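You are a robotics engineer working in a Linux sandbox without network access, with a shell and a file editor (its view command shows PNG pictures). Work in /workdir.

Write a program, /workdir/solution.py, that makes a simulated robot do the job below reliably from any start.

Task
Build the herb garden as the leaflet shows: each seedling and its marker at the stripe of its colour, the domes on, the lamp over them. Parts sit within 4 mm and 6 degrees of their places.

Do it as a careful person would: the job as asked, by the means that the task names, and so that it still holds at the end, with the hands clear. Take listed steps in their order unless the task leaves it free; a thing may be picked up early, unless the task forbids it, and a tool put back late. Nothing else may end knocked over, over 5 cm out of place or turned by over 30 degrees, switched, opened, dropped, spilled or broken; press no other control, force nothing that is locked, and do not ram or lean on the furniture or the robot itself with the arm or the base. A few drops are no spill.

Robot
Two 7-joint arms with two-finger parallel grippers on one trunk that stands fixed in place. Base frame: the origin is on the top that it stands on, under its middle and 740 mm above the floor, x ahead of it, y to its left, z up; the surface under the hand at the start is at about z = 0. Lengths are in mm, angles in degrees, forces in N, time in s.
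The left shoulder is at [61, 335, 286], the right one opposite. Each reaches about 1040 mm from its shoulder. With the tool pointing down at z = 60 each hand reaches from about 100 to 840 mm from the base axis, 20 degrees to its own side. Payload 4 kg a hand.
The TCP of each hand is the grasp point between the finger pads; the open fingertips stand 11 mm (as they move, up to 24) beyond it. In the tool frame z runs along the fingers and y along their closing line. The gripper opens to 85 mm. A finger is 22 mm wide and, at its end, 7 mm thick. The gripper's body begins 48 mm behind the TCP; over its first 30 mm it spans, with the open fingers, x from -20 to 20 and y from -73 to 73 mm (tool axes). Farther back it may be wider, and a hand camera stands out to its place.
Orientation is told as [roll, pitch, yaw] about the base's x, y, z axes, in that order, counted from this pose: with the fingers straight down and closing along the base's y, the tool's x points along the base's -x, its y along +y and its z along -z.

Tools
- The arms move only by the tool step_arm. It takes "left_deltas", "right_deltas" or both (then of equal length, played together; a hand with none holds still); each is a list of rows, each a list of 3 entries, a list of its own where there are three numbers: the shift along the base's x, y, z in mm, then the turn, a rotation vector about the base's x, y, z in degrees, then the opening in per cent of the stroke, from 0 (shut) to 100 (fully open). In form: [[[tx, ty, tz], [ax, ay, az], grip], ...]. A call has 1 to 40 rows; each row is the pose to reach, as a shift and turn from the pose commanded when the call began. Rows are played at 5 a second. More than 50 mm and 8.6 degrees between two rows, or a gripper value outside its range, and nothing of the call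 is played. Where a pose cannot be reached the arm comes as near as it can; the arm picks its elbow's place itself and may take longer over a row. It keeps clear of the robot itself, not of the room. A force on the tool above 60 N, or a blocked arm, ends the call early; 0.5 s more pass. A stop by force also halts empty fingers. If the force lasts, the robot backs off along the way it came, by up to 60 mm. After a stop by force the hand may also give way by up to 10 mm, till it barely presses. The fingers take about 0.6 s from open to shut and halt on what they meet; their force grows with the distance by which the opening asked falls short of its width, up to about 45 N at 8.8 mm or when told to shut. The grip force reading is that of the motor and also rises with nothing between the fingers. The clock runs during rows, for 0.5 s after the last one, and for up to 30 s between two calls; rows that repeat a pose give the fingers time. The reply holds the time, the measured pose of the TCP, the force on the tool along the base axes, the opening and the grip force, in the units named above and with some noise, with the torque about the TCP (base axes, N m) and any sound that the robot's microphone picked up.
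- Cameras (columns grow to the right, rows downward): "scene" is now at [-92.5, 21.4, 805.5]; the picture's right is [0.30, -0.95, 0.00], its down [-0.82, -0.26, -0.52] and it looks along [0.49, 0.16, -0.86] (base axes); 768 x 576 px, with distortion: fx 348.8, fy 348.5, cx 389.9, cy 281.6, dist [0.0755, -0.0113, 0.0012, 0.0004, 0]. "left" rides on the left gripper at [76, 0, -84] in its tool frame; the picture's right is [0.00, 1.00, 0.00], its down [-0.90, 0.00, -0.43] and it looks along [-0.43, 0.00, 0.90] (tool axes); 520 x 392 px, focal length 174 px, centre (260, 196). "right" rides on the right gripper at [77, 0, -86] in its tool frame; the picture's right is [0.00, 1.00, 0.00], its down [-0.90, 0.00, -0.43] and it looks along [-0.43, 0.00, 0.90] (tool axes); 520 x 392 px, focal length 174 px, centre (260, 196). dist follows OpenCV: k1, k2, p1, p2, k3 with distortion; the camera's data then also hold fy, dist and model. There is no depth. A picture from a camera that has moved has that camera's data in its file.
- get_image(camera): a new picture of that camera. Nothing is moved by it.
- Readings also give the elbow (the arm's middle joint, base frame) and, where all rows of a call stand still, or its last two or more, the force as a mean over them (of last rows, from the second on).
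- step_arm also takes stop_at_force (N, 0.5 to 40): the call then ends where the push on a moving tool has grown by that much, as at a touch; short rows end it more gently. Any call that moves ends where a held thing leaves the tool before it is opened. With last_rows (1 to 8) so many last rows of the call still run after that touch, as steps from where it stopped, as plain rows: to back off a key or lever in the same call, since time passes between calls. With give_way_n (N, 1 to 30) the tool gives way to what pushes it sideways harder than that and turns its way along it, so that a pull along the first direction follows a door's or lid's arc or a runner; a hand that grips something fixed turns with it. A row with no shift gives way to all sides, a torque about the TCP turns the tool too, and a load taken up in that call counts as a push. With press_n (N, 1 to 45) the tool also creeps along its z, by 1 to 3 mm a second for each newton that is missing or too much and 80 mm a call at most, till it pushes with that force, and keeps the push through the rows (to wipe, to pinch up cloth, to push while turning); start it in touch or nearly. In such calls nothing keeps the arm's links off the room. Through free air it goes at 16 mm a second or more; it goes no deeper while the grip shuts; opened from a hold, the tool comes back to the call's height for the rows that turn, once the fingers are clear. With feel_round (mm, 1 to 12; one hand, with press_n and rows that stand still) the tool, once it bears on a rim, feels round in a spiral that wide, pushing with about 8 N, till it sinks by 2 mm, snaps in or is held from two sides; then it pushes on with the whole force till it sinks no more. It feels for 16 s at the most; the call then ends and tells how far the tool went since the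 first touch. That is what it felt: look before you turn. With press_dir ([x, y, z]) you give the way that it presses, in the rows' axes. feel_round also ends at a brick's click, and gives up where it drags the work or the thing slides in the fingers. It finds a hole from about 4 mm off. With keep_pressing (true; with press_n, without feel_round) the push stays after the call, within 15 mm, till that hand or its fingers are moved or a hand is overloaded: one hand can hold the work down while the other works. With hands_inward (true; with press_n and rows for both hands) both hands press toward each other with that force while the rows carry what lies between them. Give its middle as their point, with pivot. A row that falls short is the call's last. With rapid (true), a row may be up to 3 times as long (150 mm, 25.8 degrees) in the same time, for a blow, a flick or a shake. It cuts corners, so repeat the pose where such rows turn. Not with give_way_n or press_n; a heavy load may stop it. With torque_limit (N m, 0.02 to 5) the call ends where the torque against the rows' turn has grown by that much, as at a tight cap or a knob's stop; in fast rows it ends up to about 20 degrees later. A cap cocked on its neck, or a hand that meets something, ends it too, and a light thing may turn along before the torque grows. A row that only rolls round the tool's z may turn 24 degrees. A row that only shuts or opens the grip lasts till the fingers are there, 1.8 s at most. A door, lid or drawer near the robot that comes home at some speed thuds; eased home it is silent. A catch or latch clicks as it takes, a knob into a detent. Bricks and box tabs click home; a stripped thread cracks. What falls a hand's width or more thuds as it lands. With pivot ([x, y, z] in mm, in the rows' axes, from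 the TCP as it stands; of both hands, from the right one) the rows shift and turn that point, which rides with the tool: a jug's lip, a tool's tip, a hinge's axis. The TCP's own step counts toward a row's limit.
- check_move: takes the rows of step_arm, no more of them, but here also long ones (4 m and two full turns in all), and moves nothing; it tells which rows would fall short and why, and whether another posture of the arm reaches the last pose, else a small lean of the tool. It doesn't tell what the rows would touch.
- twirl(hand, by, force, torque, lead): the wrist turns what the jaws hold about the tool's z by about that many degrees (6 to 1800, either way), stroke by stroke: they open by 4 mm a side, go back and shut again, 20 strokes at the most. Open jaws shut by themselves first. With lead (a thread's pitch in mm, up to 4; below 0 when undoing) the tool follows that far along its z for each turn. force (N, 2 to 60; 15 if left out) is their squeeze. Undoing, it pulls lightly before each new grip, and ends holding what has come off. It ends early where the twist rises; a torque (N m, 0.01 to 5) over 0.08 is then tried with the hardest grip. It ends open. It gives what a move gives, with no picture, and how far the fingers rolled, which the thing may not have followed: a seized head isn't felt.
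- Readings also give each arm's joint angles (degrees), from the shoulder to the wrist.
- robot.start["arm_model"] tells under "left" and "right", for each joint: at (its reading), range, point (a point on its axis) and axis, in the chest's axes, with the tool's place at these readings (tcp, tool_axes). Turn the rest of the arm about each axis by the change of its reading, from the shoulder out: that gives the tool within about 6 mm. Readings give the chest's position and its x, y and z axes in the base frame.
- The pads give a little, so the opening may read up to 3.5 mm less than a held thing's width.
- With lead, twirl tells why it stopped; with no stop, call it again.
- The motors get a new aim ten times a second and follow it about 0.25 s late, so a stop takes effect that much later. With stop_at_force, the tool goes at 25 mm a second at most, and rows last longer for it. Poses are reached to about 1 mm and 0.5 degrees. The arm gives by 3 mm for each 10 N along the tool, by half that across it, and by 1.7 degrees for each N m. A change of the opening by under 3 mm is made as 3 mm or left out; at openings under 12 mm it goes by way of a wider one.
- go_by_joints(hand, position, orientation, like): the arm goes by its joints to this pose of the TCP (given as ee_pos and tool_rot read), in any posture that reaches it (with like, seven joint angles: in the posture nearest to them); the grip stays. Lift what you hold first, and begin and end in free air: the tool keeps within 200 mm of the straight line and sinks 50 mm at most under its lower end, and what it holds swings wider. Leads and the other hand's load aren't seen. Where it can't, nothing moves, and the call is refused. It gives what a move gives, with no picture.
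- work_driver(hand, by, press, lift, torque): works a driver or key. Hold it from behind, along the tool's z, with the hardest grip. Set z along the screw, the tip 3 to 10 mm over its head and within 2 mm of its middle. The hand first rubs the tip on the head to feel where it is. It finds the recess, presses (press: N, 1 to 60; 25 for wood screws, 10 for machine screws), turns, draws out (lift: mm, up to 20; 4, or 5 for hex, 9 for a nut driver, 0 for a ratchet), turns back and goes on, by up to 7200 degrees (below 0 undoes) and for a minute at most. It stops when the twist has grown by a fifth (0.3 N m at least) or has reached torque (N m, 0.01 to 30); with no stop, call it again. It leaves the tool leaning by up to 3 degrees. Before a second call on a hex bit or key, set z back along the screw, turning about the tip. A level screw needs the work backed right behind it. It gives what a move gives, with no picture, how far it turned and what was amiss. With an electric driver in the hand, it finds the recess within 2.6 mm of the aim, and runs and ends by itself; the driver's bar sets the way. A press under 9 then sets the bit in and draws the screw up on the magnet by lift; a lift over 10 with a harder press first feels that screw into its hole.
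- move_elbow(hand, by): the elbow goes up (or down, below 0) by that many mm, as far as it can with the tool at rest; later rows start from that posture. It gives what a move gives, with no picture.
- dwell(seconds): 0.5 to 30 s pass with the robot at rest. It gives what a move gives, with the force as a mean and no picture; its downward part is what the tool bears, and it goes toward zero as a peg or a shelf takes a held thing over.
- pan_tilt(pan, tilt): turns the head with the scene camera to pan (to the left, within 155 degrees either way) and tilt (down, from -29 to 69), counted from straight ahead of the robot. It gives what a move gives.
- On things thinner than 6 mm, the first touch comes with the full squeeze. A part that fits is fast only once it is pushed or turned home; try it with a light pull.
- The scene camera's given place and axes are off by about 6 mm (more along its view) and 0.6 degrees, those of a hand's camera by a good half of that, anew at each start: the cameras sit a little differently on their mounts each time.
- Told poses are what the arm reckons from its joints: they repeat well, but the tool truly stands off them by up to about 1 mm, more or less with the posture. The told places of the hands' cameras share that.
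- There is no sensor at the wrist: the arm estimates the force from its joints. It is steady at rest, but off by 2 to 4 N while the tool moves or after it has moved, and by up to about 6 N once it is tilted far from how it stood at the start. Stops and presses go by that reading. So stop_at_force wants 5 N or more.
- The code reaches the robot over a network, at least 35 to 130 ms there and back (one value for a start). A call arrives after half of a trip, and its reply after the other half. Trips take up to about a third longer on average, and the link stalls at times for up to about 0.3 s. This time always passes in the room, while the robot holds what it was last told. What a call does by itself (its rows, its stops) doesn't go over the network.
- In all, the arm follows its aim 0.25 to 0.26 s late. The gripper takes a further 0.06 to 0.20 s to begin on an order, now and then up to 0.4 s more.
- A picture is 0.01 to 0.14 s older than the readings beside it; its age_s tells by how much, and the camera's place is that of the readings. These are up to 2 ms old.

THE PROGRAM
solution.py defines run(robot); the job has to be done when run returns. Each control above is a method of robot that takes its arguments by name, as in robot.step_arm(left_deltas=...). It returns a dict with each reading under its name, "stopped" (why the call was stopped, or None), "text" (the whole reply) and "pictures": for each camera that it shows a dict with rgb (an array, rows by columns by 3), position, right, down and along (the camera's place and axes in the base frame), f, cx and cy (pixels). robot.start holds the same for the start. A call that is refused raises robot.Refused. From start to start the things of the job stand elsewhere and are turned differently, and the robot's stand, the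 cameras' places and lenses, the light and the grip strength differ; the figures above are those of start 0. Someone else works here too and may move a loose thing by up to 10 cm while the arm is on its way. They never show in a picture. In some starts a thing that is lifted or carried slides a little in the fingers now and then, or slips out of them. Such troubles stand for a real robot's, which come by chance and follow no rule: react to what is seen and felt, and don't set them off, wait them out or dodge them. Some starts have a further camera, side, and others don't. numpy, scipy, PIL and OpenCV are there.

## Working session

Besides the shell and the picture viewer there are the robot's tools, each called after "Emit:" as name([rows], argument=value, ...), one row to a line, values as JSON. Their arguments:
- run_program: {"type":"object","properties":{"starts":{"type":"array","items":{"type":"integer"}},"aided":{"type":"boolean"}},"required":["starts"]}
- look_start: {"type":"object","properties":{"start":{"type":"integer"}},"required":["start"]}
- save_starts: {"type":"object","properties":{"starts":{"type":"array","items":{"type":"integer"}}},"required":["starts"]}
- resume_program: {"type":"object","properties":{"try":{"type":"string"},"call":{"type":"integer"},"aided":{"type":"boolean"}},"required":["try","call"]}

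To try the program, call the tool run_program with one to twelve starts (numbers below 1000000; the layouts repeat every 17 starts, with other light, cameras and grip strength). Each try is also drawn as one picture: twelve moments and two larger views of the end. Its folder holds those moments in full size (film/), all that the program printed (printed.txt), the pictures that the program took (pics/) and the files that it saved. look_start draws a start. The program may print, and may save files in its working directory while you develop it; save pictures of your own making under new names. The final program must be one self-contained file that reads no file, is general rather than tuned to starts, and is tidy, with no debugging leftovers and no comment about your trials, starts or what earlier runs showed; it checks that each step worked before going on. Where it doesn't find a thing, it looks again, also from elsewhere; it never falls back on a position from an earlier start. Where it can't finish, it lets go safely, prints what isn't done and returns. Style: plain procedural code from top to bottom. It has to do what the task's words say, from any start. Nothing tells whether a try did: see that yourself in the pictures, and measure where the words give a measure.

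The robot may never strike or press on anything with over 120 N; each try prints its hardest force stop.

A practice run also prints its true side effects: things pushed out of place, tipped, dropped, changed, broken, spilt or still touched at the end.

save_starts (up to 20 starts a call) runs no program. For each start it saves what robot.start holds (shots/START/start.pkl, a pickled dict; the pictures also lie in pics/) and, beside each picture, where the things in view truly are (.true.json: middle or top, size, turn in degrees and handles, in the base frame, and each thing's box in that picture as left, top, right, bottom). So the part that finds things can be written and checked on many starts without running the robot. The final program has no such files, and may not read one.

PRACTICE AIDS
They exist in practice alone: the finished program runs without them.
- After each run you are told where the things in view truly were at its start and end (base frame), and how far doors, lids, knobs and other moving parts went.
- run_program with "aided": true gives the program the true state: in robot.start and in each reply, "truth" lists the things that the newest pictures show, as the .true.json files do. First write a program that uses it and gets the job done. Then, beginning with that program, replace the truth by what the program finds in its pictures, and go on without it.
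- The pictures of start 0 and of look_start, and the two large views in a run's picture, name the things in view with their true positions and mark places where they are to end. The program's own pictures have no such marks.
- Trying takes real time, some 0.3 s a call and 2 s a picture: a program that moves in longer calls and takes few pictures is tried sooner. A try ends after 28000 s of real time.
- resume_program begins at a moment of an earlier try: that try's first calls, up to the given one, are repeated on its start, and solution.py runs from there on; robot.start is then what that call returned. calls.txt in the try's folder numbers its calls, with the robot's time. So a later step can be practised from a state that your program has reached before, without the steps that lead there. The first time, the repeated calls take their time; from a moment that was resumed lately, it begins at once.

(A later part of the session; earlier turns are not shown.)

Emit:
run_program(starts=[248,259,261,262,263,264,265,266,267,268,269,277])

```text
start 248: the program ran to its end; ended at 641 s after 398 calls; force stops 0; side effects: none; picture: runs/035_start248/film.png
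truly, at the start (base frame, mm): herb garden tank middle [331.0, 173.0, 31.0], turned -94.0 degrees; water level float middle [127.0, 454.0, 37.0], turned -7.0 degrees; planting deck middle [322.0, 487.0, 11.0], turned -98.0 degrees; wick pot middle [141.0, 21.0, 26.0], turned -160.0 degrees; basil seedling middle [388.0, -85.0, 40.0], turned 8.0 degrees; basil marker middle [527.0, 449.0, 33.0], turned -68.0 degrees; seedling dome middle [515.0, -28.0, 30.0], turned -89.0 degrees; wick pot middle [133.0, -127.0, 26.0], turned 176.0 degrees; thyme seedling middle [281.0, -119.0, 40.0], turned 97.0 degrees; thyme marker middle [488.0, 545.0, 33.0], turned -68.0 degrees; seedling dome middle [490.0, -125.0, 30.0], turned -15.0 degrees; wick pot middle [229.0, -219.0, 26.0], turned 108.0 degrees; chives seedling middle [283.0, -31.0, 40.0], turned -77.0 degrees; chives marker middle [507.0, 497.0, 33.0], turned -68.0 degrees; seedling dome middle [353.0, -202.0, 30.0], turned 134.0 degrees; lamp post middle [469.0, 592.0, 101.0], turned -68.0 degrees
truly, at the end (base frame, mm): herb garden tank middle [331.0, 173.0, 31.0], turned -94.0 degrees; water level float middle [347.0, 54.0, 45.0], turned -38.0 degrees; planting deck middle [318.0, 175.0, 63.0], turned -94.0 degrees; wick pot middle [330.0, 173.0, 46.0], turned -121.0 degrees; basil seedling middle [337.0, 253.0, 64.0], turned 43.0 degrees; basil marker middle [282.0, 258.0, 61.0], turned -94.0 degrees; seedling dome middle [324.0, 95.0, 91.0], turned -62.0 degrees; wick pot middle [324.0, 94.0, 46.0], turned -146.0 degrees; thyme seedling middle [330.0, 174.0, 64.0], turned 137.0 degrees; thyme marker middle [277.0, 177.0, 61.0], turned -94.0 degrees; seedling dome middle [336.0, 253.0, 91.0], turned 22.0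 degrees; wick pot middle [336.0, 253.0, 46.0], turned 172.0 degrees; chives seedling middle [324.0, 94.0, 64.0], turned -57.0 degrees; chives marker middle [270.0, 98.0, 61.0], turned -94.0 degrees; seedling dome middle [330.0, 175.0, 91.0], turned 169.0 degrees; lamp post middle [391.0, 168.0, 115.0], turned -94.0 degrees
The herb garden is built.
== end t 641 wall 1393

start 259: the program ran to its end; ended at 734 s after 418 calls; force stops 0; side effects: none; picture: runs/035_start259/film.png
truly, at the start (base frame, mm): herb garden tank middle [327.0, -23.0, 31.0], turned -90.0 degrees; water level float middle [160.0, 59.0, 37.0], turned -168.0 degrees; planting deck middle [302.0, 349.0, 11.0], turned 108.0 degrees; wick pot middle [183.0, -118.0, 26.0], turned -97.0 degrees; basil seedling middle [371.0, -363.0, 40.0], turned 142.0 degrees; basil marker middle [511.0, 150.0, 33.0], turned -88.0 degrees; seedling dome middle [490.0, -263.0, 30.0], turned -100.0 degrees; wick pot middle [270.0, -287.0, 26.0], turned -116.0 degrees; thyme seedling middle [287.0, -550.0, 40.0], turned 92.0 degrees; thyme marker middle [507.0, 254.0, 33.0], turned -88.0 degrees; seedling dome middle [651.0, -351.0, 30.0], turned 3.0 degrees; wick pot middle [306.0, -461.0, 26.0], turned 48.0 degrees; chives seedling middle [388.0, -211.0, 40.0], turned 180.0 degrees; chives marker middle [509.0, 202.0, 33.0], turned -88.0 degrees; seedling dome middle [593.0, -457.0, 30.0], turned -10.0 degrees; lamp post middle [505.0, 304.0, 101.0], turned -88.0 degrees
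truly, at the end (base frame, mm): herb garden tank middle [327.0, -23.0, 31.0], turned -90.0 degrees; water level float middle [351.0, -142.0, 45.0], turned 149.0 degrees; planting deck middle [314.0, -22.0, 63.0], turned -90.0 degrees; wick pot middle [325.0, -102.0, 46.0], turned -77.0 degrees; basil seedling middle [326.0, 57.0, 64.0], turned -150.0 degrees; basil marker middle [271.0, 58.0, 61.0], turned -90.0 degrees; seedling dome middle [326.0, 58.0, 91.0], turned -49.0 degrees; wick pot middle [326.0, 58.0, 46.0], turned -91.0 degrees; thyme seedling middle [326.0, -22.0, 64.0], turned 180.0 degrees; thyme marker middle [271.0, -22.0, 61.0], turned -90.0 degrees; seedling dome middle [326.0, -102.0, 91.0], turned 45.0 degrees; wick pot middle [326.0, -22.0, 46.0], turned 109.0 degrees; chives seedling middle [326.0, -102.0, 64.0], turned -163.0 degrees; chives marker middle [271.0, -102.0, 61.0], turned -90.0 degrees; seedling dome middle [326.0, -21.0, 91.0], turned 50.0 degrees; grow lamp head middle [352.0, -23.0, 200.0], turned -90.0 degrees
dome 3: it has slipped out of the fingers
The herb garden is built.
== end t 734 wall 1501

start 261: the program ran to its end; ended at 652 s after 408 calls; force stops 0; side effects: none; picture: runs/035_start261/film.png
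truly, at the start (base frame, mm): herb garden tank middle [345.0, -223.0, 31.0], turned -89.0 degrees; water level float middle [403.0, -14.0, 37.0], turned 151.0 degrees; planting deck middle [195.0, 86.0, 11.0], turned -105.0 degrees; wick pot middle [174.0, -367.0, 26.0], turned 75.0 degrees; basil seedling middle [206.0, -533.0, 40.0], turned 116.0 degrees; basil marker middle [503.0, 22.0, 33.0], turned -79.0 degrees; seedling dome middle [504.0, -333.0, 30.0], turned -100.0 degrees; wick pot middle [458.0, -541.0, 26.0], turned 153.0 degrees; thyme seedling middle [432.0, -652.0, 40.0], turned -64.0 degrees; thyme marker middle [482.0, 124.0, 33.0], turned -79.0 degrees; seedling dome middle [362.0, -524.0, 30.0], turned -71.0 degrees; wick pot middle [357.0, -653.0, 26.0], turned 9.0 degrees; chives seedling middle [344.0, -422.0, 40.0], turned -169.0 degrees; chives marker middle [492.0, 73.0, 33.0], turned -79.0 degrees; seedling dome middle [528.0, -682.0, 30.0], turned -153.0 degrees; lamp post middle [472.0, 173.0, 101.0], turned -79.0 degrees
truly, at the end (base frame, mm): herb garden tank middle [345.0, -222.0, 31.0], turned -89.0 degrees; water level float middle [370.0, -340.0, 45.0], turned 113.0 degrees; planting deck middle [332.0, -223.0, 63.0], turned -89.0 degrees; wick pot middle [343.0, -143.0, 46.0], turned 82.0 degrees; basil seedling middle [344.0, -143.0, 64.0], turned -164.0 degrees; basil marker middle [288.0, -144.0, 61.0], turned 91.0 degrees; seedling dome middle [344.0, -142.0, 91.0], turned -70.0 degrees; wick pot middle [345.0, -222.0, 46.0], turned -157.0 degrees; thyme seedling middle [344.0, -222.0, 64.0], turned -9.0 degrees; thyme marker middle [290.0, -223.0, 61.0], turned 91.0 degrees; seedling dome middle [345.0, -302.0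, 91.0], turned -29.0 degrees; wick pot middle [345.0, -303.0, 46.0], turned 65.0 degrees; chives seedling middle [344.0, -303.0, 64.0], turned -149.0 degrees; chives marker middle [291.0, -304.0, 61.0], turned 91.0 degrees; seedling dome middle [344.0, -222.0, 91.0], turned -98.0 degrees; lamp post middle [405.0, -221.0, 115.0], turned -89.0 degrees
The herb garden is built.
== end t 652 wall 1384

start 262: the program ran to its end; ended at 2801 s after 1609 calls; force stops 0; side effects: none; picture: runs/035_start262/film.png
truly, at the start (base frame, mm): herb garden tank middle [251.0, 202.0, 31.0], turned 64.0 degrees; water level float middle [653.0, 473.0, 37.0], turned 0.0 degrees; planting deck middle [206.0, 550.0, 11.0], turned 60.0 degrees; wick pot middle [144.0, -8.0, 26.0], turned 79.0 degrees; basil seedling middle [349.0, -119.0, 40.0], turned 116.0 degrees; basil marker middle [469.0, 462.0, 33.0], turned -94.0 degrees; seedling dome middle [483.0, -25.0, 30.0], turned -70.0 degrees; wick pot middle [116.0, -182.0, 26.0], turned -54.0 degrees; thyme seedling middle [312.0, -239.0, 40.0], turned 41.0 degrees; thyme marker middle [477.0, 565.0, 33.0], turned -94.0 degrees; seedling dome middle [442.0, -117.0, 30.0], turned -109.0 degrees; wick pot middle [213.0, -115.0, 26.0], turned 75.0 degrees; chives seedling middle [358.0, -30.0, 40.0], turned -106.0 degrees; chives marker middle [473.0, 513.0, 33.0], turned -94.0 degrees; seedling dome middle [548.0, -183.0, 30.0], turned 33.0 degrees; lamp post middle [481.0, 615.0, 101.0], turned -94.0 degrees
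truly, at the end (base frame, mm): herb garden tank middle [290.0, 176.0, 31.0], turned 67.0 degrees; water level float middle [314.0, 294.0, 45.0], turned -121.0 degrees; planting deck middle [301.0, 171.0, 63.0], turned 66.0 degrees; wick pot middle [257.0, 103.0, 46.0], turned 85.0 degrees; basil seedling middle [256.0, 102.0, 64.0], turned 156.0 degrees; basil marker middle [307.0, 80.0, 61.0], turned -114.0 degrees; seedling dome middle [290.0, 177.0, 90.0], turned -32.0 degrees; wick pot middle [322.0, 249.0, 46.0], turned -115.0 degrees; thyme seedling middle [289.0, 176.0, 64.0], turned 17.0 degrees; thyme marker middle [339.0, 154.0, 61.0], turned -113.0 degrees; seedling dome middle [257.0, 102.0, 90.0], turned -82.0 degrees; wick pot middle [289.0, 176.0, 46.0], turned -7.0 degrees; chives seedling middle [322.0, 249.0, 64.0], turned -76.0 degrees; chives marker middle [371.0, 227.0, 61.0], turned -113.0 degrees; seedling dome middle [323.0, 249.0, 90.0], turned 68.0 degrees; lamp post middle [150.0, 187.0, 38.0], turned -10.0 degrees
dome 1: it is not between the fingers
dome 3: it has slipped out of the fingers
lamp: the left hand did not arrive: it is held up
lamp: it met something above its place
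lamp: it does not go into its place
lamp: it does not go into its place
lamp: it does not go into its place
lamp: it does not go into its place
lamp: it does not go into its place
lamp: it does not go into its place
lamp: the lamp is nowhere to be seen
lamp: the lamp is nowhere to be seen
lamp: the lamp is nowhere to be seen
The herb garden is not finished: not done: lamp
== end t 2801 wall 5238

start 263: the program ran to its end; ended at 699 s after 421 calls; force stops 0; side effects: none; picture: runs/035_start263/film.png
truly, at the start (base frame, mm): herb garden tank middle [332.0, 80.0, 31.0], turned -90.0 degrees; water level float middle [334.0, 277.0, 37.0], turned 105.0 degrees; planting deck middle [251.0, 466.0, 11.0], turned -111.0 degrees; wick pot middle [208.0, -352.0, 26.0], turned -67.0 degrees; basil seedling middle [396.0, -285.0, 40.0], turned 37.0 degrees; basil marker middle [408.0, 292.0, 33.0], turned -87.0 degrees; seedling dome middle [397.0, -182.0, 30.0], turned 31.0 degrees; wick pot middle [187.0, -69.0, 26.0], turned 114.0 degrees; thyme seedling middle [440.0, -401.0, 40.0], turned -168.0 degrees; thyme marker middle [402.0, 396.0, 33.0], turned -87.0 degrees; seedling dome middle [499.0, -130.0, 30.0], turned 147.0 degrees; wick pot middle [311.0, -301.0, 26.0], turned -76.0 degrees; chives seedling middle [281.0, -102.0, 40.0], turned -118.0 degrees; chives marker middle [405.0, 344.0, 33.0], turned -87.0 degrees; seedling dome middle [552.0, -262.0, 30.0], turned -95.0 degrees; lamp post middle [399.0, 446.0, 101.0], turned -87.0 degrees
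truly, at the end (base frame, mm): herb garden tank middle [332.0, 80.0, 31.0], turned -90.0 degrees; planting deck middle [319.0, 81.0, 63.0], turned -90.0 degrees; wick pot middle [332.0, 81.0, 46.0], turned -53.0 degrees; basil seedling middle [332.0, 161.0, 64.0], turned 92.0 degrees; basil marker middle [277.0, 161.0, 61.0], turned -90.0 degrees; seedling dome middle [331.0, 81.0, 91.0], turned 73.0 degrees; wick pot middle [332.0, 1.0, 46.0], turned 143.0 degrees; thyme seedling middle [330.0, 81.0, 64.0], turned -105.0 degrees; thyme marker middle [276.0, 81.0, 61.0], turned -90.0 degrees; seedling dome middle [332.0, 161.0, 91.0], turned 165.0 degrees; wick pot middle [331.0, 161.0, 46.0], turned -120.0 degrees; chives seedling middle [331.0, 1.0, 64.0], turned -107.0 degrees; chives marker middle [277.0, 1.0, 61.0], turned -90.0 degrees; seedling dome middle [332.0, 1.0, 91.0], turned -45.0 degrees; grow lamp head middle [357.0, 79.0, 200.0], turned -90.0 degrees; label block middle [403.0, 366.0, 15.0], turned -87.0 degrees
The herb garden is built.
== end t 699 wall 1455

start 264: the program ran to its end; ended at 697 s after 420 calls; force stops 0; side effects: none; picture: runs/035_start264/film.png
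truly, at the start (base frame, mm): herb garden tank middle [311.0, -183.0, 31.0], turned -95.0 degrees; water level float middle [558.0, 4.0, 37.0], turned -108.0 degrees; planting deck middle [232.0, 143.0, 11.0], turned 47.0 degrees; wick pot middle [201.0, -395.0, 26.0], turned 159.0 degrees; basil seedling middle [323.0, -514.0, 40.0], turned 120.0 degrees; basil marker middle [453.0, 44.0, 33.0], turned -89.0 degrees; seedling dome middle [522.0, -368.0, 30.0], turned 110.0 degrees; wick pot middle [576.0, -578.0, 26.0], turned -180.0 degrees; thyme seedling middle [347.0, -586.0, 40.0], turned -99.0 degrees; thyme marker middle [452.0, 148.0, 33.0], turned -89.0 degrees; seedling dome middle [443.0, -527.0, 30.0], turned -32.0 degrees; wick pot middle [170.0, -496.0, 26.0], turned 118.0 degrees; chives seedling middle [348.0, -382.0, 40.0], turned -111.0 degrees; chives marker middle [452.0, 96.0, 33.0], turned -89.0 degrees; seedling dome middle [484.0, -647.0, 30.0], turned 85.0 degrees; lamp post middle [451.0, 198.0, 101.0], turned -89.0 degrees
truly, at the end (base frame, mm): herb garden tank middle [311.0, -182.0, 31.0], turned -95.0 degrees; water level float middle [323.0, -301.0, 45.0], turned -135.0 degrees; planting deck middle [298.0, -182.0, 63.0], turned -95.0 degrees; wick pot middle [309.0, -183.0, 46.0], turned -141.0 degrees; basil seedling middle [317.0, -103.0, 64.0], turned -171.0 degrees; basil marker middle [263.0, -98.0, 61.0], turned 84.0 degrees; seedling dome middle [309.0, -183.0, 91.0], turned 147.0 degrees; wick pot middle [318.0, -103.0, 46.0], turned -103.0 degrees; thyme seedling middle [310.0, -183.0, 64.0], turned -20.0 degrees; thyme marker middle [256.0, -178.0, 61.0], turned 85.0 degrees; seedling dome middle [317.0, -102.0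, 91.0], turned 41.0 degrees; wick pot middle [303.0, -263.0, 46.0], turned 164.0 degrees; chives seedling middle [302.0, -262.0, 64.0], turned -88.0 degrees; chives marker middle [249.0, -258.0, 61.0], turned 85.0 degrees; seedling dome middle [303.0, -263.0, 91.0], turned -149.0 degrees; lamp post middle [371.0, -187.0, 115.0], turned -95.0 degrees
The herb garden is built.
== end t 697 wall 1455

start 265: the program ran to its end; ended at 725 s after 423 calls; force stops 0; side effects: none; picture: runs/035_start265/film.png
truly, at the start (base frame, mm): herb garden tank middle [331.0, 173.0, 31.0], turned -94.0 degrees; water level float middle [127.0, 454.0, 37.0], turned -7.0 degrees; planting deck middle [322.0, 487.0, 11.0], turned -98.0 degrees; wick pot middle [141.0, 21.0, 26.0], turned -160.0 degrees; basil seedling middle [388.0, -85.0, 40.0], turned 8.0 degrees; basil marker middle [527.0, 449.0, 33.0], turned -68.0 degrees; seedling dome middle [515.0, -28.0, 30.0], turned -89.0 degrees; wick pot middle [133.0, -127.0, 26.0], turned 176.0 degrees; thyme seedling middle [281.0, -119.0, 40.0], turned 97.0 degrees; thyme marker middle [488.0, 545.0, 33.0], turned -68.0 degrees; seedling dome middle [490.0, -125.0, 30.0], turned -15.0 degrees; wick pot middle [229.0, -219.0, 26.0], turned 108.0 degrees; chives seedling middle [283.0, -31.0, 40.0], turned -77.0 degrees; chives marker middle [507.0, 497.0, 33.0], turned -68.0 degrees; seedling dome middle [353.0, -202.0, 30.0], turned 134.0 degrees; lamp post middle [469.0, 592.0, 101.0], turned -68.0 degrees
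truly, at the end (base frame, mm): herb garden tank middle [331.0, 173.0, 31.0], turned -94.0 degrees; planting deck middle [318.0, 175.0, 63.0], turned -94.0 degrees; wick pot middle [331.0, 174.0, 46.0], turned -110.0 degrees; basil seedling middle [336.0, 254.0, 64.0], turned 37.0 degrees; basil marker middle [283.0, 258.0, 61.0], turned -94.0 degrees; seedling dome middle [324.0, 93.0, 91.0], turned -100.0 degrees; wick pot middle [324.0, 93.0, 46.0], turned -140.0 degrees; thyme seedling middle [330.0, 174.0, 64.0], turned 132.0 degrees; thyme marker middle [277.0, 178.0, 61.0], turned -94.0 degrees; seedling dome middle [336.0, 253.0, 91.0], turned 10.0 degrees; wick pot middle [337.0, 253.0, 46.0], turned 158.0 degrees; chives seedling middle [325.0, 94.0, 64.0], turned -60.0 degrees; chives marker middle [271.0, 98.0, 61.0], turned -94.0 degrees; seedling dome middle [331.0, 173.0, 91.0], turned 166.0 degrees; lamp post middle [391.0, 168.0, 115.0], turned -94.0 degrees; grow lamp head middle [356.0, 171.0, 200.0], turned -94.0 degrees
dome 2: it, or something beside it, is not where it was first seen
dome 2: it, or something beside it, is not where it was first seen
The herb garden is built.
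== end t 725 wall 1541

start 266: the program ran to its end; ended at 771 s after 461 calls; force stops 0; side effects: none; picture: runs/035_start266/film.png
truly, at the start (base frame, mm): herb garden tank middle [223.0, 226.0, 31.0], turned -95.0 degrees; water level float middle [441.0, 357.0, 37.0], turned -112.0 degrees; planting deck middle [103.0, 483.0, 11.0], turned 176.0 degrees; wick pot middle [95.0, 6.0, 26.0], turned -21.0 degrees; basil seedling middle [266.0, -82.0, 40.0], turned 1.0 degrees; basil marker middle [392.0, 499.0, 33.0], turned -89.0 degrees; seedling dome middle [478.0, 14.0, 30.0], turned -6.0 degrees; wick pot middle [60.0, -131.0, 26.0], turned -111.0 degrees; thyme seedling middle [298.0, -272.0, 40.0], turned 135.0 degrees; thyme marker middle [390.0, 603.0, 33.0], turned -89.0 degrees; seedling dome middle [358.0, -153.0, 30.0], turned 42.0 degrees; wick pot middle [180.0, -146.0, 26.0], turned 135.0 degrees; chives seedling middle [387.0, -37.0, 40.0], turned 117.0 degrees; chives marker middle [391.0, 551.0, 33.0], turned -89.0 degrees; seedling dome middle [470.0, -153.0, 30.0], turned -26.0 degrees; lamp post middle [390.0, 653.0, 101.0], turned -89.0 degrees
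truly, at the end (base frame, mm): herb garden tank middle [223.0, 226.0, 31.0], turned -95.0 degrees; water level float middle [236.0, 106.0, 45.0], turned -170.0 degrees; planting deck middle [210.0, 228.0, 63.0], turned -95.0 degrees; wick pot middle [222.0, 228.0, 46.0], turned -8.0 degrees; basil seedling middle [231.0, 308.0, 64.0], turned 20.0 degrees; basil marker middle [176.0, 312.0, 61.0], turned 85.0 degrees; seedling dome middle [221.0, 229.0, 91.0], turned 15.0 degrees; wick pot middle [215.0, 147.0, 46.0], turned -124.0 degrees; thyme seedling middle [222.0, 228.0, 64.0], turned 101.0 degrees; thyme marker middle [168.0, 233.0, 61.0], turned -95.0 degrees; seedling dome middle [229.0, 307.0, 91.0], turned 83.0 degrees; wick pot middle [229.0, 307.0, 46.0], turned 112.0 degrees; chives seedling middle [215.0, 147.0, 64.0], turned 154.0 degrees; chives marker middle [161.0, 153.0, 61.0], turned -96.0 degrees; seedling dome middle [214.0, 148.0, 91.0], turned 40.0 degrees; lamp post middle [283.0, 221.0, 115.0], turned 175.0 degrees
dome 3: it has slipped out of the fingers
The herb garden is built.
== end t 771 wall 1590

start 267: the program ran to its end; ended at 691 s after 417 calls; force stops 0; side effects: none; picture: runs/035_start267/film.png
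truly, at the start (base frame, mm): herb garden tank middle [337.0, 203.0, 31.0], turned -85.0 degrees; water level float middle [174.0, 228.0, 37.0], turned 156.0 degrees; planting deck middle [229.0, 565.0, 11.0], turned 22.0 degrees; wick pot middle [106.0, 55.0, 26.0], turned 151.0 degrees; basil seedling middle [275.0, -113.0, 40.0], turned -151.0 degrees; basil marker middle [508.0, 380.0, 33.0], turned -79.0 degrees; seedling dome middle [501.0, 29.0, 30.0], turned -56.0 degrees; wick pot middle [359.0, -271.0, 26.0], turned -91.0 degrees; thyme seedling middle [405.0, -94.0, 40.0], turned 138.0 degrees; thyme marker middle [487.0, 482.0, 33.0], turned -79.0 degrees; seedling dome middle [522.0, -65.0, 30.0], turned 114.0 degrees; wick pot middle [252.0, -270.0, 26.0], turned 22.0 degrees; chives seedling middle [349.0, 8.0, 40.0], turned -107.0 degrees; chives marker middle [497.0, 431.0, 33.0], turned -79.0 degrees; seedling dome middle [532.0, -245.0, 30.0], turned 167.0 degrees; lamp post middle [477.0, 531.0, 101.0], turned -79.0 degrees
truly, at the end (base frame, mm): herb garden tank middle [337.0, 203.0, 31.0], turned -85.0 degrees; water level float middle [370.0, 87.0, 45.0], turned 128.0 degrees; planting deck middle [325.0, 203.0, 63.0], turned -85.0 degrees; wick pot middle [343.0, 124.0, 46.0], turned 155.0 degrees; basil seedling middle [331.0, 284.0, 64.0], turned -92.0 degrees; basil marker middle [277.0, 280.0, 61.0], turned -85.0 degrees; seedling dome middle [331.0, 283.0, 91.0], turned -29.0 degrees; wick pot middle [338.0, 204.0, 46.0], turned -48.0 degrees; thyme seedling middle [337.0, 204.0, 64.0], turned 170.0 degrees; thyme marker middle [283.0, 199.0, 61.0], turned -85.0 degrees; seedling dome middle [338.0, 203.0, 91.0], turned 139.0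 degrees; wick pot middle [331.0, 283.0, 46.0], turned -4.0 degrees; chives seedling middle [344.0, 124.0, 64.0], turned -94.0 degrees; chives marker middle [290.0, 120.0, 61.0], turned -86.0 degrees; seedling dome middle [343.0, 125.0, 91.0], turned -144.0 degrees; lamp post middle [398.0, 208.0, 115.0], turned -85.0 degrees
The herb garden is built.
== end t 691 wall 1424

start 268: the program ran to its end; ended at 684 s after 406 calls; force stops 0; side effects: none; picture: runs/035_start268/film.png
truly, at the start (base frame, mm): herb garden tank middle [296.0, 95.0, 31.0], turned -97.0 degrees; water level float middle [613.0, 478.0, 37.0], turned 8.0 degrees; planting deck middle [296.0, 477.0, 11.0], turned -113.0 degrees; wick pot middle [153.0, -240.0, 26.0], turned 14.0 degrees; basil seedling middle [335.0, -211.0, 40.0], turned 84.0 degrees; basil marker middle [480.0, 292.0, 33.0], turned -84.0 degrees; seedling dome middle [463.0, -121.0, 30.0], turned 73.0 degrees; wick pot middle [313.0, -123.0, 26.0], turned -56.0 degrees; thyme seedling middle [424.0, -265.0, 40.0], turned -67.0 degrees; thyme marker middle [470.0, 395.0, 33.0], turned -84.0 degrees; seedling dome middle [570.0, -249.0, 30.0], turned -82.0 degrees; wick pot middle [518.0, -404.0, 26.0], turned 24.0 degrees; chives seedling middle [489.0, -42.0, 40.0], turned 69.0 degrees; chives marker middle [475.0, 343.0, 33.0], turned -84.0 degrees; seedling dome middle [344.0, -398.0, 30.0], turned -139.0 degrees; lamp post middle [465.0, 445.0, 101.0], turned -84.0 degrees
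truly, at the end (base frame, mm): herb garden tank middle [296.0, 95.0, 31.0], turned -97.0 degrees; water level float middle [306.0, -25.0, 45.0], turned -62.0 degrees; planting deck middle [283.0, 98.0, 63.0], turned -97.0 degrees; wick pot middle [295.0, 96.0, 46.0], turned 3.0 degrees; basil seedling middle [305.0, 176.0, 64.0], turned 124.0 degrees; basil marker middle [251.0, 182.0, 61.0], turned -97.0 degrees; seedling dome middle [305.0, 175.0, 91.0], turned 87.0 degrees; wick pot middle [304.0, 176.0, 46.0], turned -31.0 degrees; thyme seedling middle [295.0, 96.0, 64.0], turned -12.0 degrees; thyme marker middle [241.0, 103.0, 61.0], turned -97.0 degrees; seedling dome middle [295.0, 97.0, 91.0], turned -36.0 degrees; wick pot middle [285.0, 17.0, 46.0], turned 86.0 degrees; chives seedling middle [286.0, 18.0, 64.0], turned 96.0 degrees; chives marker middle [232.0, 23.0, 61.0], turned -97.0 degrees; seedling dome middle [284.0, 17.0, 91.0], turned -80.0 degrees; lamp post middle [356.0, 89.0, 115.0], turned -97.0 degrees
The herb garden is built.
== end t 684 wall 1418

start 269: the program ran to its end; ended at 459 s after 198 calls; force stops 0; side effects: none; picture: runs/035_start269/film.png
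truly, at the start (base frame, mm): herb garden tank middle [291.0, -133.0, 31.0], turned -89.0 degrees; water level float middle [86.0, 178.0, 37.0], turned -119.0 degrees; planting deck middle [263.0, 180.0, 11.0], turned -89.0 degrees; wick pot middle [99.0, -41.0, 26.0], turned 24.0 degrees; basil seedling middle [237.0, -380.0, 40.0], turned -12.0 degrees; basil marker middle [405.0, 168.0, 33.0], turned -105.0 degrees; seedling dome middle [424.0, -274.0, 30.0], turned 106.0 degrees; wick pot middle [627.0, -463.0, 26.0], turned -158.0 degrees; thyme seedling middle [308.0, -419.0, 40.0], turned -145.0 degrees; thyme marker middle [432.0, 268.0, 33.0], turned -105.0 degrees; seedling dome middle [456.0, -376.0, 30.0], turned -83.0 degrees; wick pot middle [78.0, -185.0, 26.0], turned -78.0 degrees; chives seedling middle [320.0, -347.0, 40.0], turned 131.0 degrees; chives marker middle [418.0, 218.0, 33.0], turned -105.0 degrees; seedling dome middle [372.0, -562.0, 30.0], turned 39.0 degrees; lamp post middle [445.0, 317.0, 101.0], turned -105.0 degrees
truly, at the end (base frame, mm): herb garden tank middle [291.0, -133.0, 31.0], turned -89.0 degrees; water level float middle [316.0, -251.0, 45.0], turned -168.0 degrees; planting deck middle [279.0, -132.0, 63.0], turned -89.0 degrees; wick pot middle [291.0, -132.0, 46.0], turned 45.0 degrees; basil seedling middle [237.0, -380.0, 40.0], turned -12.0 degrees; basil marker middle [405.0, 168.0, 33.0], turned -105.0 degrees; seedling dome middle [424.0, -274.0, 30.0], turned 106.0 degrees; wick pot middle [700.0, -509.0, 26.0], turned -161.0 degrees; thyme seedling middle [308.0, -419.0, 40.0], turned -145.0 degrees; thyme marker middle [432.0, 268.0, 33.0], turned -105.0 degrees; seedling dome middle [456.0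, -376.0, 30.0], turned -83.0 degrees; wick pot middle [289.0, -52.0, 46.0], turned -45.0 degrees; chives seedling middle [320.0, -347.0, 40.0], turned 131.0 degrees; chives marker middle [418.0, 218.0, 33.0], turned -105.0 degrees; seedling dome middle [372.0, -562.0, 30.0], turned 39.0 degrees; lamp post middle [445.0, 317.0, 101.0], turned -105.0 degrees
pot 3: it, or something beside it, is not where it was first seen
pot 3: it, or something beside it, is not where it was first seen
pot 3: no hand can take it to its place
pot 3: no hand can take it to its place
pot 3: no hand can take it to its place
pot 3: no hand can take it to its place
pot 3: no hand can take it to its place
pot 3: no hand can take it to its place
pot 3: no hand can take it to its place
pot 3: no hand can take it to its place
The herb garden is not finished: not done: pot 3, basil seedling, thyme seedling, chives seedling, basil marker, thyme marker, chives marker, dome 1, dome 2, dome 3, post, lamp
== end t 459 wall 1025

start 277: the program ran to its end; ended at 733 s after 428 calls; force stops 0; side effects: none; picture: runs/035_start277/film.png
truly, at the start (base frame, mm): herb garden tank middle [237.0, -30.0, 31.0], turned -82.0 degrees; water level float middle [-13.0, 177.0, 37.0], turned -41.0 degrees; planting deck middle [198.0, 281.0, 11.0], turned -92.0 degrees; wick pot middle [359.0, -472.0, 26.0], turned -127.0 degrees; basil seedling middle [211.0, -227.0, 40.0], turned -107.0 degrees; basil marker middle [313.0, 238.0, 33.0], turned -94.0 degrees; seedling dome middle [356.0, -232.0, 30.0], turned 110.0 degrees; wick pot middle [23.0, -427.0, 26.0], turned 83.0 degrees; thyme seedling middle [259.0, -379.0, 40.0], turned 79.0 degrees; thyme marker middle [321.0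, 342.0, 33.0], turned -94.0 degrees; seedling dome middle [348.0, -330.0, 30.0], turned -95.0 degrees; wick pot middle [50.0, -204.0, 26.0], turned -77.0 degrees; chives seedling middle [231.0, -310.0, 40.0], turned -53.0 degrees; chives marker middle [317.0, 290.0, 33.0], turned -94.0 degrees; seedling dome middle [472.0, -373.0, 30.0], turned 19.0 degrees; lamp post middle [324.0, 392.0, 101.0], turned -94.0 degrees
truly, at the end (base frame, mm): herb garden tank middle [237.0, -30.0, 31.0], turned -82.0 degrees; water level float middle [277.0, -143.0, 45.0], turned -83.0 degrees; planting deck middle [224.0, -31.0, 63.0], turned -82.0 degrees; wick pot middle [224.0, 50.0, 46.0], turned -27.0 degrees; basil seedling middle [225.0, 49.0, 64.0], turned -93.0 degrees; basil marker middle [171.0, 43.0, 61.0], turned -82.0 degrees; seedling dome middle [225.0, 50.0, 91.0], turned 153.0 degrees; wick pot middle [247.0, -109.0, 46.0], turned 133.0 degrees; thyme seedling middle [236.0, -30.0, 64.0], turned 129.0 degrees; thyme marker middle [182.0, -37.0, 61.0], turned -82.0 degrees; seedling dome middle [247.0, -108.0, 91.0], turned -45.0 degrees; wick pot middle [236.0, -29.0, 46.0], turned -148.0 degrees; chives seedling middle [248.0, -108.0, 64.0], turned -40.0 degrees; chives marker middle [193.0, -116.0, 61.0], turned -82.0 degrees; seedling dome middle [236.0, -30.0, 91.0], turned 83.0 degrees; lamp post middle [297.0, -22.0, 115.0], turned -172.0 degrees
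basil marker: it has slipped out of the fingers
The herb garden is built.
== end t 733 wall 1512
```

```bash
cd /workdir; grep -n "^== " runs/035_start262/log.txt | tail -8; awk '/^== post/{f=1} f' runs/035_start262/log.txt | head -130 | cut -c1-210
```

```text
466:== chives marker call 292 t 523 wall 1104
501:== dome 1 call 312 t 553 wall 1155
551:== dome 2 call 339 t 601 wall 1237
582:== dome 3 call 358 t 630 wall 1293
637:== post call 393 t 685 wall 1390
678:== inspect call 416
693:== lamp call 418 t 727 wall 1453
2825:== end t 2801 wall 5238
== post call 393 t 685 wall 1390
    grasp post c7 left [26, 461, 174, -121, 15, 0] at [3, 0, 168] w14+16 0.1s
  #394 step r t688 n9 [361.7, 152.2, 339.7] [-0.1, 0.5, -169.7] F[0.2, -0.4, 0.2] w66.7 f0.0 q[60, 37, 4, 48, -2, 95, -46] 
  #395 step r t691 n9 [453.3, -153.9, 340.1] [-0.1, 0.5, -150.0] F[0.9, 0.6, 0.4] w66.7 f0.1 q[28, 16, 6, 81, -2, 82, 8] 
  #396 step r t693 n9 [345.2, -380.5, 339.5] [0.1, -0.1, -130.0] F[0.9, 0.8, -0.4] w66.7 f0.1 q[6, -3, 15, 104, 1, 80, 59] 
  #397 step l t695 n8 [373.4, 606.1, 339.3] [0.0, -10.0, 113.6] F[-3.7, 0.4, -0.6] w30.0 f0.1 q[-20, 13, 18, 87, 6, 78, 103] 
  #398 step l t698 n8 [479.9, 612.7, 219.3] [0.1, -15.0, 85.3] F[-1.6, 0.3, 1.5] w30.0 f0.1 q[-19, 26, 11, 92, 10, 54, 118] 
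  #399 picture left
    rec rack sp0.8 m1.00 s1.00 n53 d[-0.4, -0.9, -0.1, -0.0, -0.0, -0.0]
    rec post sp0.8 m0.60 s0.60 n53 d[-0.1, 0.0, -0.0, -0.1, -0.0, 0.1]
  #400 step l t699 n1 [479.1, 612.4, 219.0] [0.0, -15.0, 85.4] F[-1.6, -0.2, 1.1] w30.0 f0.0 q[-19, 26, 11, 93, 10, 54, 118] 
  #401 step l t701 n9 [479.8, 611.5, 178.2] [0.1, -14.9, 85.4] F[-2.7, -0.2, 2.3] w30.0 f0.0 q[-18, 29, 12, 96, 9, 48, 117] 
  #402 picture left
    rec rack sp0.8 m1.00 s1.00 n51 d[0.2, 0.1, 0.0, 0.0, 0.0, -0.0]
    rec post sp0.8 m0.51 s0.51 n58 d[-0.0, -0.1, -0.2, 0.2, 0.0, 0.1]
  #403 step l t702 n2 [480.0, 611.9, 174.4] [0.0, -15.0, 85.9] F[-3.3, -0.7, 1.2] w30.0 f0.1 q[-18, 29, 12, 96, 9, 47, 116] 
  #404 step l t704 n2 [479.9, 611.8, 174.3] [0.0, -14.9, 85.9] F[-3.4, -0.9, 1.4] w14.0 f43.9 q[-18, 29, 12, 96, 9, 47, 116] 
  #405 step l t706 n6 [479.6, 611.6, 233.9] [0.0, -14.9, 85.9] F[-1.5, -0.3, -0.6] w14.0 f43.6 q[-18, 25, 12, 91, 9, 57, 118] 
  #406 step l t708 n10 [404.8, 415.9, 307.1] [0.0, -14.9, 113.0] F[-2.9, -0.9, 0.4] w14.0 f43.5 q[5, 10, 8, 97, 13, 78, 67] 
  #407 step l t711 n9 [196.9, 224.1, 307.3] [0.0, -14.6, 153.5] F[-0.7, -1.5, -1.4] w14.0 f43.4 q[24, -6, -8, 114, -2, 87, -6] 
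  #408 picture left
    held post [0.9, 0.91, 0.91] d[-0.9, -0.0, 0.1, 0.2, -0.2, -0.1]
    rec deck sp0.8 m0.93 s0.93 n235 d[-0.1, -0.1, 0.2, 0.0, 0.0, 0.1]
    rec tank sp0.8 m0.82 s0.98 n117 d[-0.2, 0.8, 0.4, -0.0, 0.0, 0.0]
  #409 step l t712 n1 [198.0, 225.1, 297.2] [0.0, -14.8, 154.0] F[-1.2, -2.6, -0.4] w14.0 f43.7 q[24, -6, -8, 116, -2, 85, -6] 
  #410 step l t716 n13 [197.5, 225.2, 233.1] [0.0, -14.8, 154.0] F[-2.4, -1.2, -0.3] w14.0 f43.7 q[24, -1, -9, 125, -2, 71, -6] 
  #411 picture left
    held post [0.96, 0.96, 0.9] d[-0.7, -0.1, 0.1, 0.2, -0.1, -0.1]
    rec deck sp0.8 m0.89 s0.89 n237 d[0.0, -0.8, 0.4, 0.0, -0.0, -0.0]
    rec deck sp3.0 m0.89 s0.89 n237 d[-0.0, -0.8, 0.4, 0.1, -0.0, -0.0]
    rec tank sp0.8 m0.74 s0.93 n57 d[-0.5, 1.2, 0.1, -0.0, -0.0, -0.1]
  #412 step l t717 n2 [197.6, 225.0, 229.2] [0.0, -14.7, 153.5] F[-2.3, -2.2, -0.1] w14.0 f44.1 q[24, -1, -9, 125, -2, 70, -6] 
  #413 step l t721 n20 [197.4, 225.8, 188.3] [0.0, -14.7, 153.5] F[-1.0, 0.2, 0.3] w14.0 f43.8 q[25, 4, -9, 130, -2, 61, -7] stopped in row 20 (left hand): the force on the tool changed by as much as was asked;
   depth 0 [ 0.5  0.8 -0.6  0.2 -0.1 -0.2] True
  #414 step l t723 n2 [197.5, 225.7, 188.2] [0.0, -14.8, 153.5] F[-1.1, 0.3, -0.3] w23.8 f0.0 q[25, 4, -9, 130, -2, 61, -7] 
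  #415 step l t724 n6 [197.1, 225.7, 243.0] [0.4, -14.7, 153.4] F[-3.3, -0.4, -0.8] w23.8 f0.0 q[24, -2, -9, 124, -2, 73, -5] 
  #416 picture left
    rec deck sp0.8 m0.90 s0.90 n237 d[0.4, -1.1, 0.2, -0.0, 0.0, 0.1]
    rec deck sp3.0 m0.89 s0.89 n236 d[0.4, -1.1, 0.2, 0.0, 0.0, 0.1]
    rec tank sp0.8 m0.72 s0.97 n64 d[-0.2, 1.1, 0.1, -0.0, -0.0, -0.0]
    rec post sp2.0 m0.92 s0.92 n49 d[-0.3, 0.2, -1.1, -0.2, -0.1, -0.3]
== inspect call 416
  #417 step l t727 n6 [294.6, 181.7, 318.2] [0.4, -0.2, 160.3] F[-1.6, 0.0, 0.7] w85.0 f0.1 q[22, -3, -9, 108, -1, 76, -11] 
  #418 picture left
    rec deck sp0.8 m0.93 s0.93 n153 d[1.1, -1.3, -0.1, -0.0, 0.0, -0.0]
    rec basil marker sp2.0 m0.90 s0.90 n40 d[0.2, -0.0, 0.3, -0.2, -1.4, 0.7]
    rec deck sp0.8 m0.93 s0.93 n217 d[-0.1, 0.1, -0.1, -0.0, -0.0, -0.1]
    rec thyme marker sp2.0 m0.99 s0.99 n29 d[2.5, -1.2, -0.6, 0.6, 1.6, -0.3]
    rec deck sp0.8 m0.93 s0.93 n216 d[-0.0, 0.0, -0.1, -0.0, -0.0, -0.0]
    rec chives marker sp2.0 m0.73 s0.94 n38 d[0.1, -1.2, 0.2, -0.1, -0.1, 0.2]
    rec deck sp0.8 m0.93 s0.93 n216 d[-0.0, 0.0, -0.1, -0.0, -0.0, -0.0]
    rec dome 1 sp2.0 m0.89 s0.89 n53 d[-0.0, 1.2, -0.9, 0.4, 0.2, 0.0]
    rec deck sp0.8 m0.93 s0.93 n216 d[-0.0, 0.0, -0.1, -0.0, -0.0, -0.0]
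    rec dome 2 sp2.0 m0.78 s0.78 n41 d[-0.9, 0.4, -1.0, -0.0, 0.2, -0.0]
    rec deck sp0.8 m0.93 s0.93 n216 d[-0.0, 0.0, -0.1, -0.0, -0.0, 0.0]
    rec dome 3 sp2.0 m0.71 s0.71 n52 d[-0.5, -0.9, 0.1, -1.8, 0.9, 0.0]
== lamp call 418 t 727 wall 1453
    grasp lamp c4 left [-29, 436, 27, -51, 0, 0] at [32, 0, 27] w32+16 0.6s
  #419 step l t730 n7 [424.2, 128.3, 317.7] [0.3, -0.2, 107.8] F[-1.8, 0.3, -0.2] w48.0 f0.1 q[20, 16, -11, 86, 3, 79, 40] 
  #420 step l t732 n6 [442.9, 120.9, 159.8] [0.2, 0.2, 101.0] F[0.5, 0.7, -0.6] w48.0 f0.0 q[20, 27, -12, 101, 6, 52, 45] 
  #421 picture left
    rec lamp sp0.8 m0.90 s0.90 n152 d[-0.1, 0.1, -0.1, 0.0, 0.0, -0.0]
    rec lamp sp0.8 m0.90 s0.90 n152 d[0.0, 0.0, -0.1, 0.0, 0.0, -0.0]
  #422 step l t733 n1 [443.0, 121.1, 160.0] [0.1, 0.3, 100.5] F[0.4, 0.1, -0.8] w48.0 f0.0 q[20, 27, -12, 101, 6, 52, 45] 
  #423 step l t739 n26 [442.9, 121.0, 30.8] [-0.2, 0.0, 100.5] F[-1.3, 0.5, 0.8] w48.0 f0.1 q[23, 40, -8, 108, 10, 32, 42] 
  #424 picture left
    rec lamp sp0.8 m0.87 s0.87 n27 d[1.0, 0.2, -0.3, -0.0, 0.0, -0.1]
  #425 step l t740 n2 [443.7, 121.9, 27.1] [-0.2, 0.0, 100.5] F[-0.2, 0.9, 1.3] w48.0 f0.1 q[23, 41, -7, 108, 10, 31, 42] 
  #426 step l t741 n2 [443.6, 121.9, 27.3] [-0.2, 0.0, 100.5] F[-0.2, 1.0, 2.0] w32.0 f43.4 q[23, 41, -7, 108, 10, 31, 42] 
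  #427 step l t743 n6 [443.0, 122.2, 86.5] [-0.2, 0.0, 100.5] F[-0.6, 0.1, -1.1] w32.0 f43.6 q[22, 34, -9, 106, 8, 40, 43] 
  #428 step l t746 n9 [415.9, 138.4, 262.7] [0.0, 0.0, 121.8] F[-2.2, -0.4, -0.1] w32.0 f43.9 q[21, 16, -9, 96, 3, 68, 27] 
  #429 step l t748 n9 [336.8, 185.7, 262.9] [-0.2, 0.1, -173.8] F[-2.0, -0.5, -0.8] w32.0 f44.4 q[26, 4, -2, 111, 0, 65, -34] 
  #430 step l t750 n8 [265.1, 225.9, 262.4] [0.3, 0.0, -116.4] F[-0.8, -1.3, -0.2] w32.0 f43.7 q[23, -8, -3, 122, 0, 65, -89] 
  #431 picture left
    held lamp [0.65, 0.76, 0.9] d[-0.5, 0.3, -5.2, -0.0, 2.0, -0.3] SLID
    rec deck sp0.8 m0.92 s0.92 n69 d[-0.5, 0.3, -0.0, -0.0, 0.0, -0.0]
    rec post sp0.8 m0.91 s0.91 n36 d[-0.4, 0.7, -0.0, -0.3, 0.1, -0.1]
    aside from [265. 226. 262.]
  #432 step l t752 n6 [342.9, 147.6, 277.1] [0.2, 0.1, -116.1] F[-2.2, -0.1, -1.0] w32.0 f43.8 q[26, 6, -7, 106, 1, 68, -98] 
  #433 picture left
    held lamp [0.87, 0.83, 0.85] d[0.2, 0.1, -0.3, -0.1, -0.0, -0.2]
    rec deck sp0.8 m0.96 s0.96 n138 d[0.2, -0.0, -0.1, -0.0, 0.0, 0.1]
    rec post sp0.8 m0.87 s0.87 n48 d[-0.0, 0.6, -0.1, 0.2, 0.1, 0.4]
  #434 step l t755 n6 [265.1, 226.4, 262.5] [0.1, 0.1, -116.1] F[-2.0, -1.6, -0.7] w32.0 f43.8 q[22, -8, -4, 122, 0, 65, -90] 
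    aside seen True
  #435 step l t756 n1 [265.2, 229.4, 244.9] [0.2, -2.1, -116.1] F[-1.2, -0.6, -0.3] w32.0 f44.2 q[21, -7, -2, 125, -3, 62, -86] 
  #436 step l t757 n2 [264.8, 229.1, 237.9] [-0.2, -2.4, -116.0] F[-1.4, -0.5, -0.1] w32.0 f44.0 q[21, -6, -2, 126, -3, 60, -85] 
  #437 picture left
    held lamp [0.9, 0.93, 0.96] d[0.0, 0.1, -0.1, -0.0, 0.0, -0.1]
    rec deck sp0.8 m0.91 s0.91 n83 d[-0.1, -0.1, -0.1, -0.0, 0.0, -0.1]
    rec post sp0.8 m0.92 s0.92 n32 d[-0.1, -0.2, -0.0, 0.1, -0.1, -0.1]
    aside from [265. 229. 238.]
  #438 step l t759 n6 [342.5, 151.0, 252.0] [-0.4, -2.2, -116.1] F[-2.6, -1.2, -1.3] w32.0 f43.8 q[25, 8, -6, 109, -2, 64, -94] 
  #439 picture left
    held lamp [0.87, 0.76, 0.88] d[0.2, 0.0, -0.2, -0.1, 0.0, -0.2]
    rec deck sp0.8 m0.98 s0.98 n152 d[0.1, 0.2, 0.0, -0.0, 0.0, 0.1]
    rec post sp0.8 m0.85 s0.85 n51 d[-0.0, 0.0, -0.1, -0.1, 0.2, 0.4]
  #440 step l t761 n6 [264.3, 229.5, 238.4] [-0.4, -2.2, -116.1] F[-2.8, 0.3, -1.0] w32.0 f44.0 q[20, -6, -2, 126, -3, 61, -85] 
    aside seen True
  #441 step l t762 n2 [265.5, 229.9, 233.3] [-0.3, -2.2, -116.0] F[-3.0, 0.2, -0.6] w32.0 f43.9 q[20, -5, -2, 126, -3, 59, -85] 
  #442 step l t765 n13 [265.3, 230.0, 215.3] [-0.6, -2.6, -116.1] F[-1.5, -0.3, 0.8] w32.0 f43.8 q[20, -3, -2, 128, -3, 56, -84] stopped in row 10 (left hand): the force on the tool changed by as much as was as
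   depth 0 [ 0.2  0.   5.2 -0.2  0.5 -0.4] True
  #443 step l t766 n6 [264.5, 230.0, 236.6] [-0.3, -2.1, -115.6] F[-2.8, -0.8, -1.5] w32.0 f44.2 q[20, -6, -3, 126, -3, 60, -86] 
  #444 picture left
    held lamp [0.87, 0.96, 0.88] d[-0.1, 0.0, -0.1, -0.0, 0.0, -0.1]
    rec deck sp0.8 m0.96 s0.96 n84 d[-0.0, -0.1, 0.1, -0.0, -0.0, -0.1]
    rec post sp0.8 m0.84 s0.84 n26 d[0.0, -0.2, 0.0, 0.1, -0.1, -0.1]
    aside from [264. 230. 237.]
  #445 step l t769 n6 [342.0, 151.5, 251.2] [-0.2, -2.3, -115.7] F[-2.1, 1.4, -0.9] w32.0 f43.8 q[24, 8, -7, 110, -2, 63, -94] 
  #446 picture left
    held lamp [0.95, 0.95, 0.93] d[0.2, 0.0, -0.2, -0.0, 0.1, -0.1]
    rec deck sp0.8 m0.96 s0.96 n153 d[0.0, 0.2, 0.0, 0.0, 0.0, 0.1]
    rec post sp0.8 m0.87 s0.87 n51 d[-0.0, 0.2, -0.1, -0.0, 0.0, 0.3]
  #447 step l t771 n6 [264.4, 230.7, 236.2] [-0.3, -2.3, -115.6] F[-1.9, -0.4, -1.6] w32.0 f43.8 q[18, -6, -4, 126, -3, 60, -85] 
    aside seen True
  #448 step l t772 n2 [265.1, 230.0, 233.9] [0.1, -1.8, -115.7] F[-1.7, 0.0, -1.7] w32.0 f43.6 q[19, -6, -4, 126, -3, 59, -86] 
  #449 step l t774 n13 [264.5, 230.2, 215.8] [-0.3, -2.0, -115.2] F[-2.2, -0.2, 0.7] w32.0 f43.7 q[19, -4, -4, 129, -3, 55, -86] stopped in row 10 (left hand): the force on the tool changed by as much as was as
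   depth 0 [-0.3 -0.1  5.1  0.2  0.1  0.2] True
  #450 step l t776 n6 [264.9, 230.2, 237.4] [0.0, -1.8, -115.2] F[-2.2, -1.1, -1.3] w32.0 f44.5 q[18, -6, -4, 126, -3, 60, -86] 
  #451 picture left
    held lamp [0.85, 1.0, 0.79] d[0.2, 0.1, 0.0, 0.0, 0.1, -0.1]
    rec deck sp0.8 m0.92 s0.92 n81 d[-0.1, -0.2, -0.0, -0.0, -0.0, -0.0]
    rec post sp0.8 m0.85 s0.85 n29 d[-0.1, -0.0, -0.0, 0.1, -0.2, -0.1]
    aside from [265. 230. 237.]
  #452 step l t778 n6 [342.6, 152.3, 252.2] [-0.1, -1.8, -115.3] F[-2.3, -0.8, 0.0] w32.0 f43.7 q[23, 8, -8, 109, -1, 63, -96] 
  #453 picture left
    held lamp [0.93, 0.89, 0.94] d[0.2, 0.1, 0.0, 0.0, 0.0, -0.0]
    rec deck sp0.8 m0.97 s0.97 n164 d[0.1, 0.1, -0.1, -0.0, 0.0, 0.0]
    rec post sp0.8 m0.86 s0.86 n51 d[0.0, 0.1, -0.1, -0.0, 0.2, 0.4]
  #454 step l t781 n6 [264.4, 230.5, 237.7] [-0.1, -1.8, -115.2] F[-2.8, 0.4, 0.6] w32.0 f44.2 q[18, -6, -5, 126, -3, 60, -86] 
```

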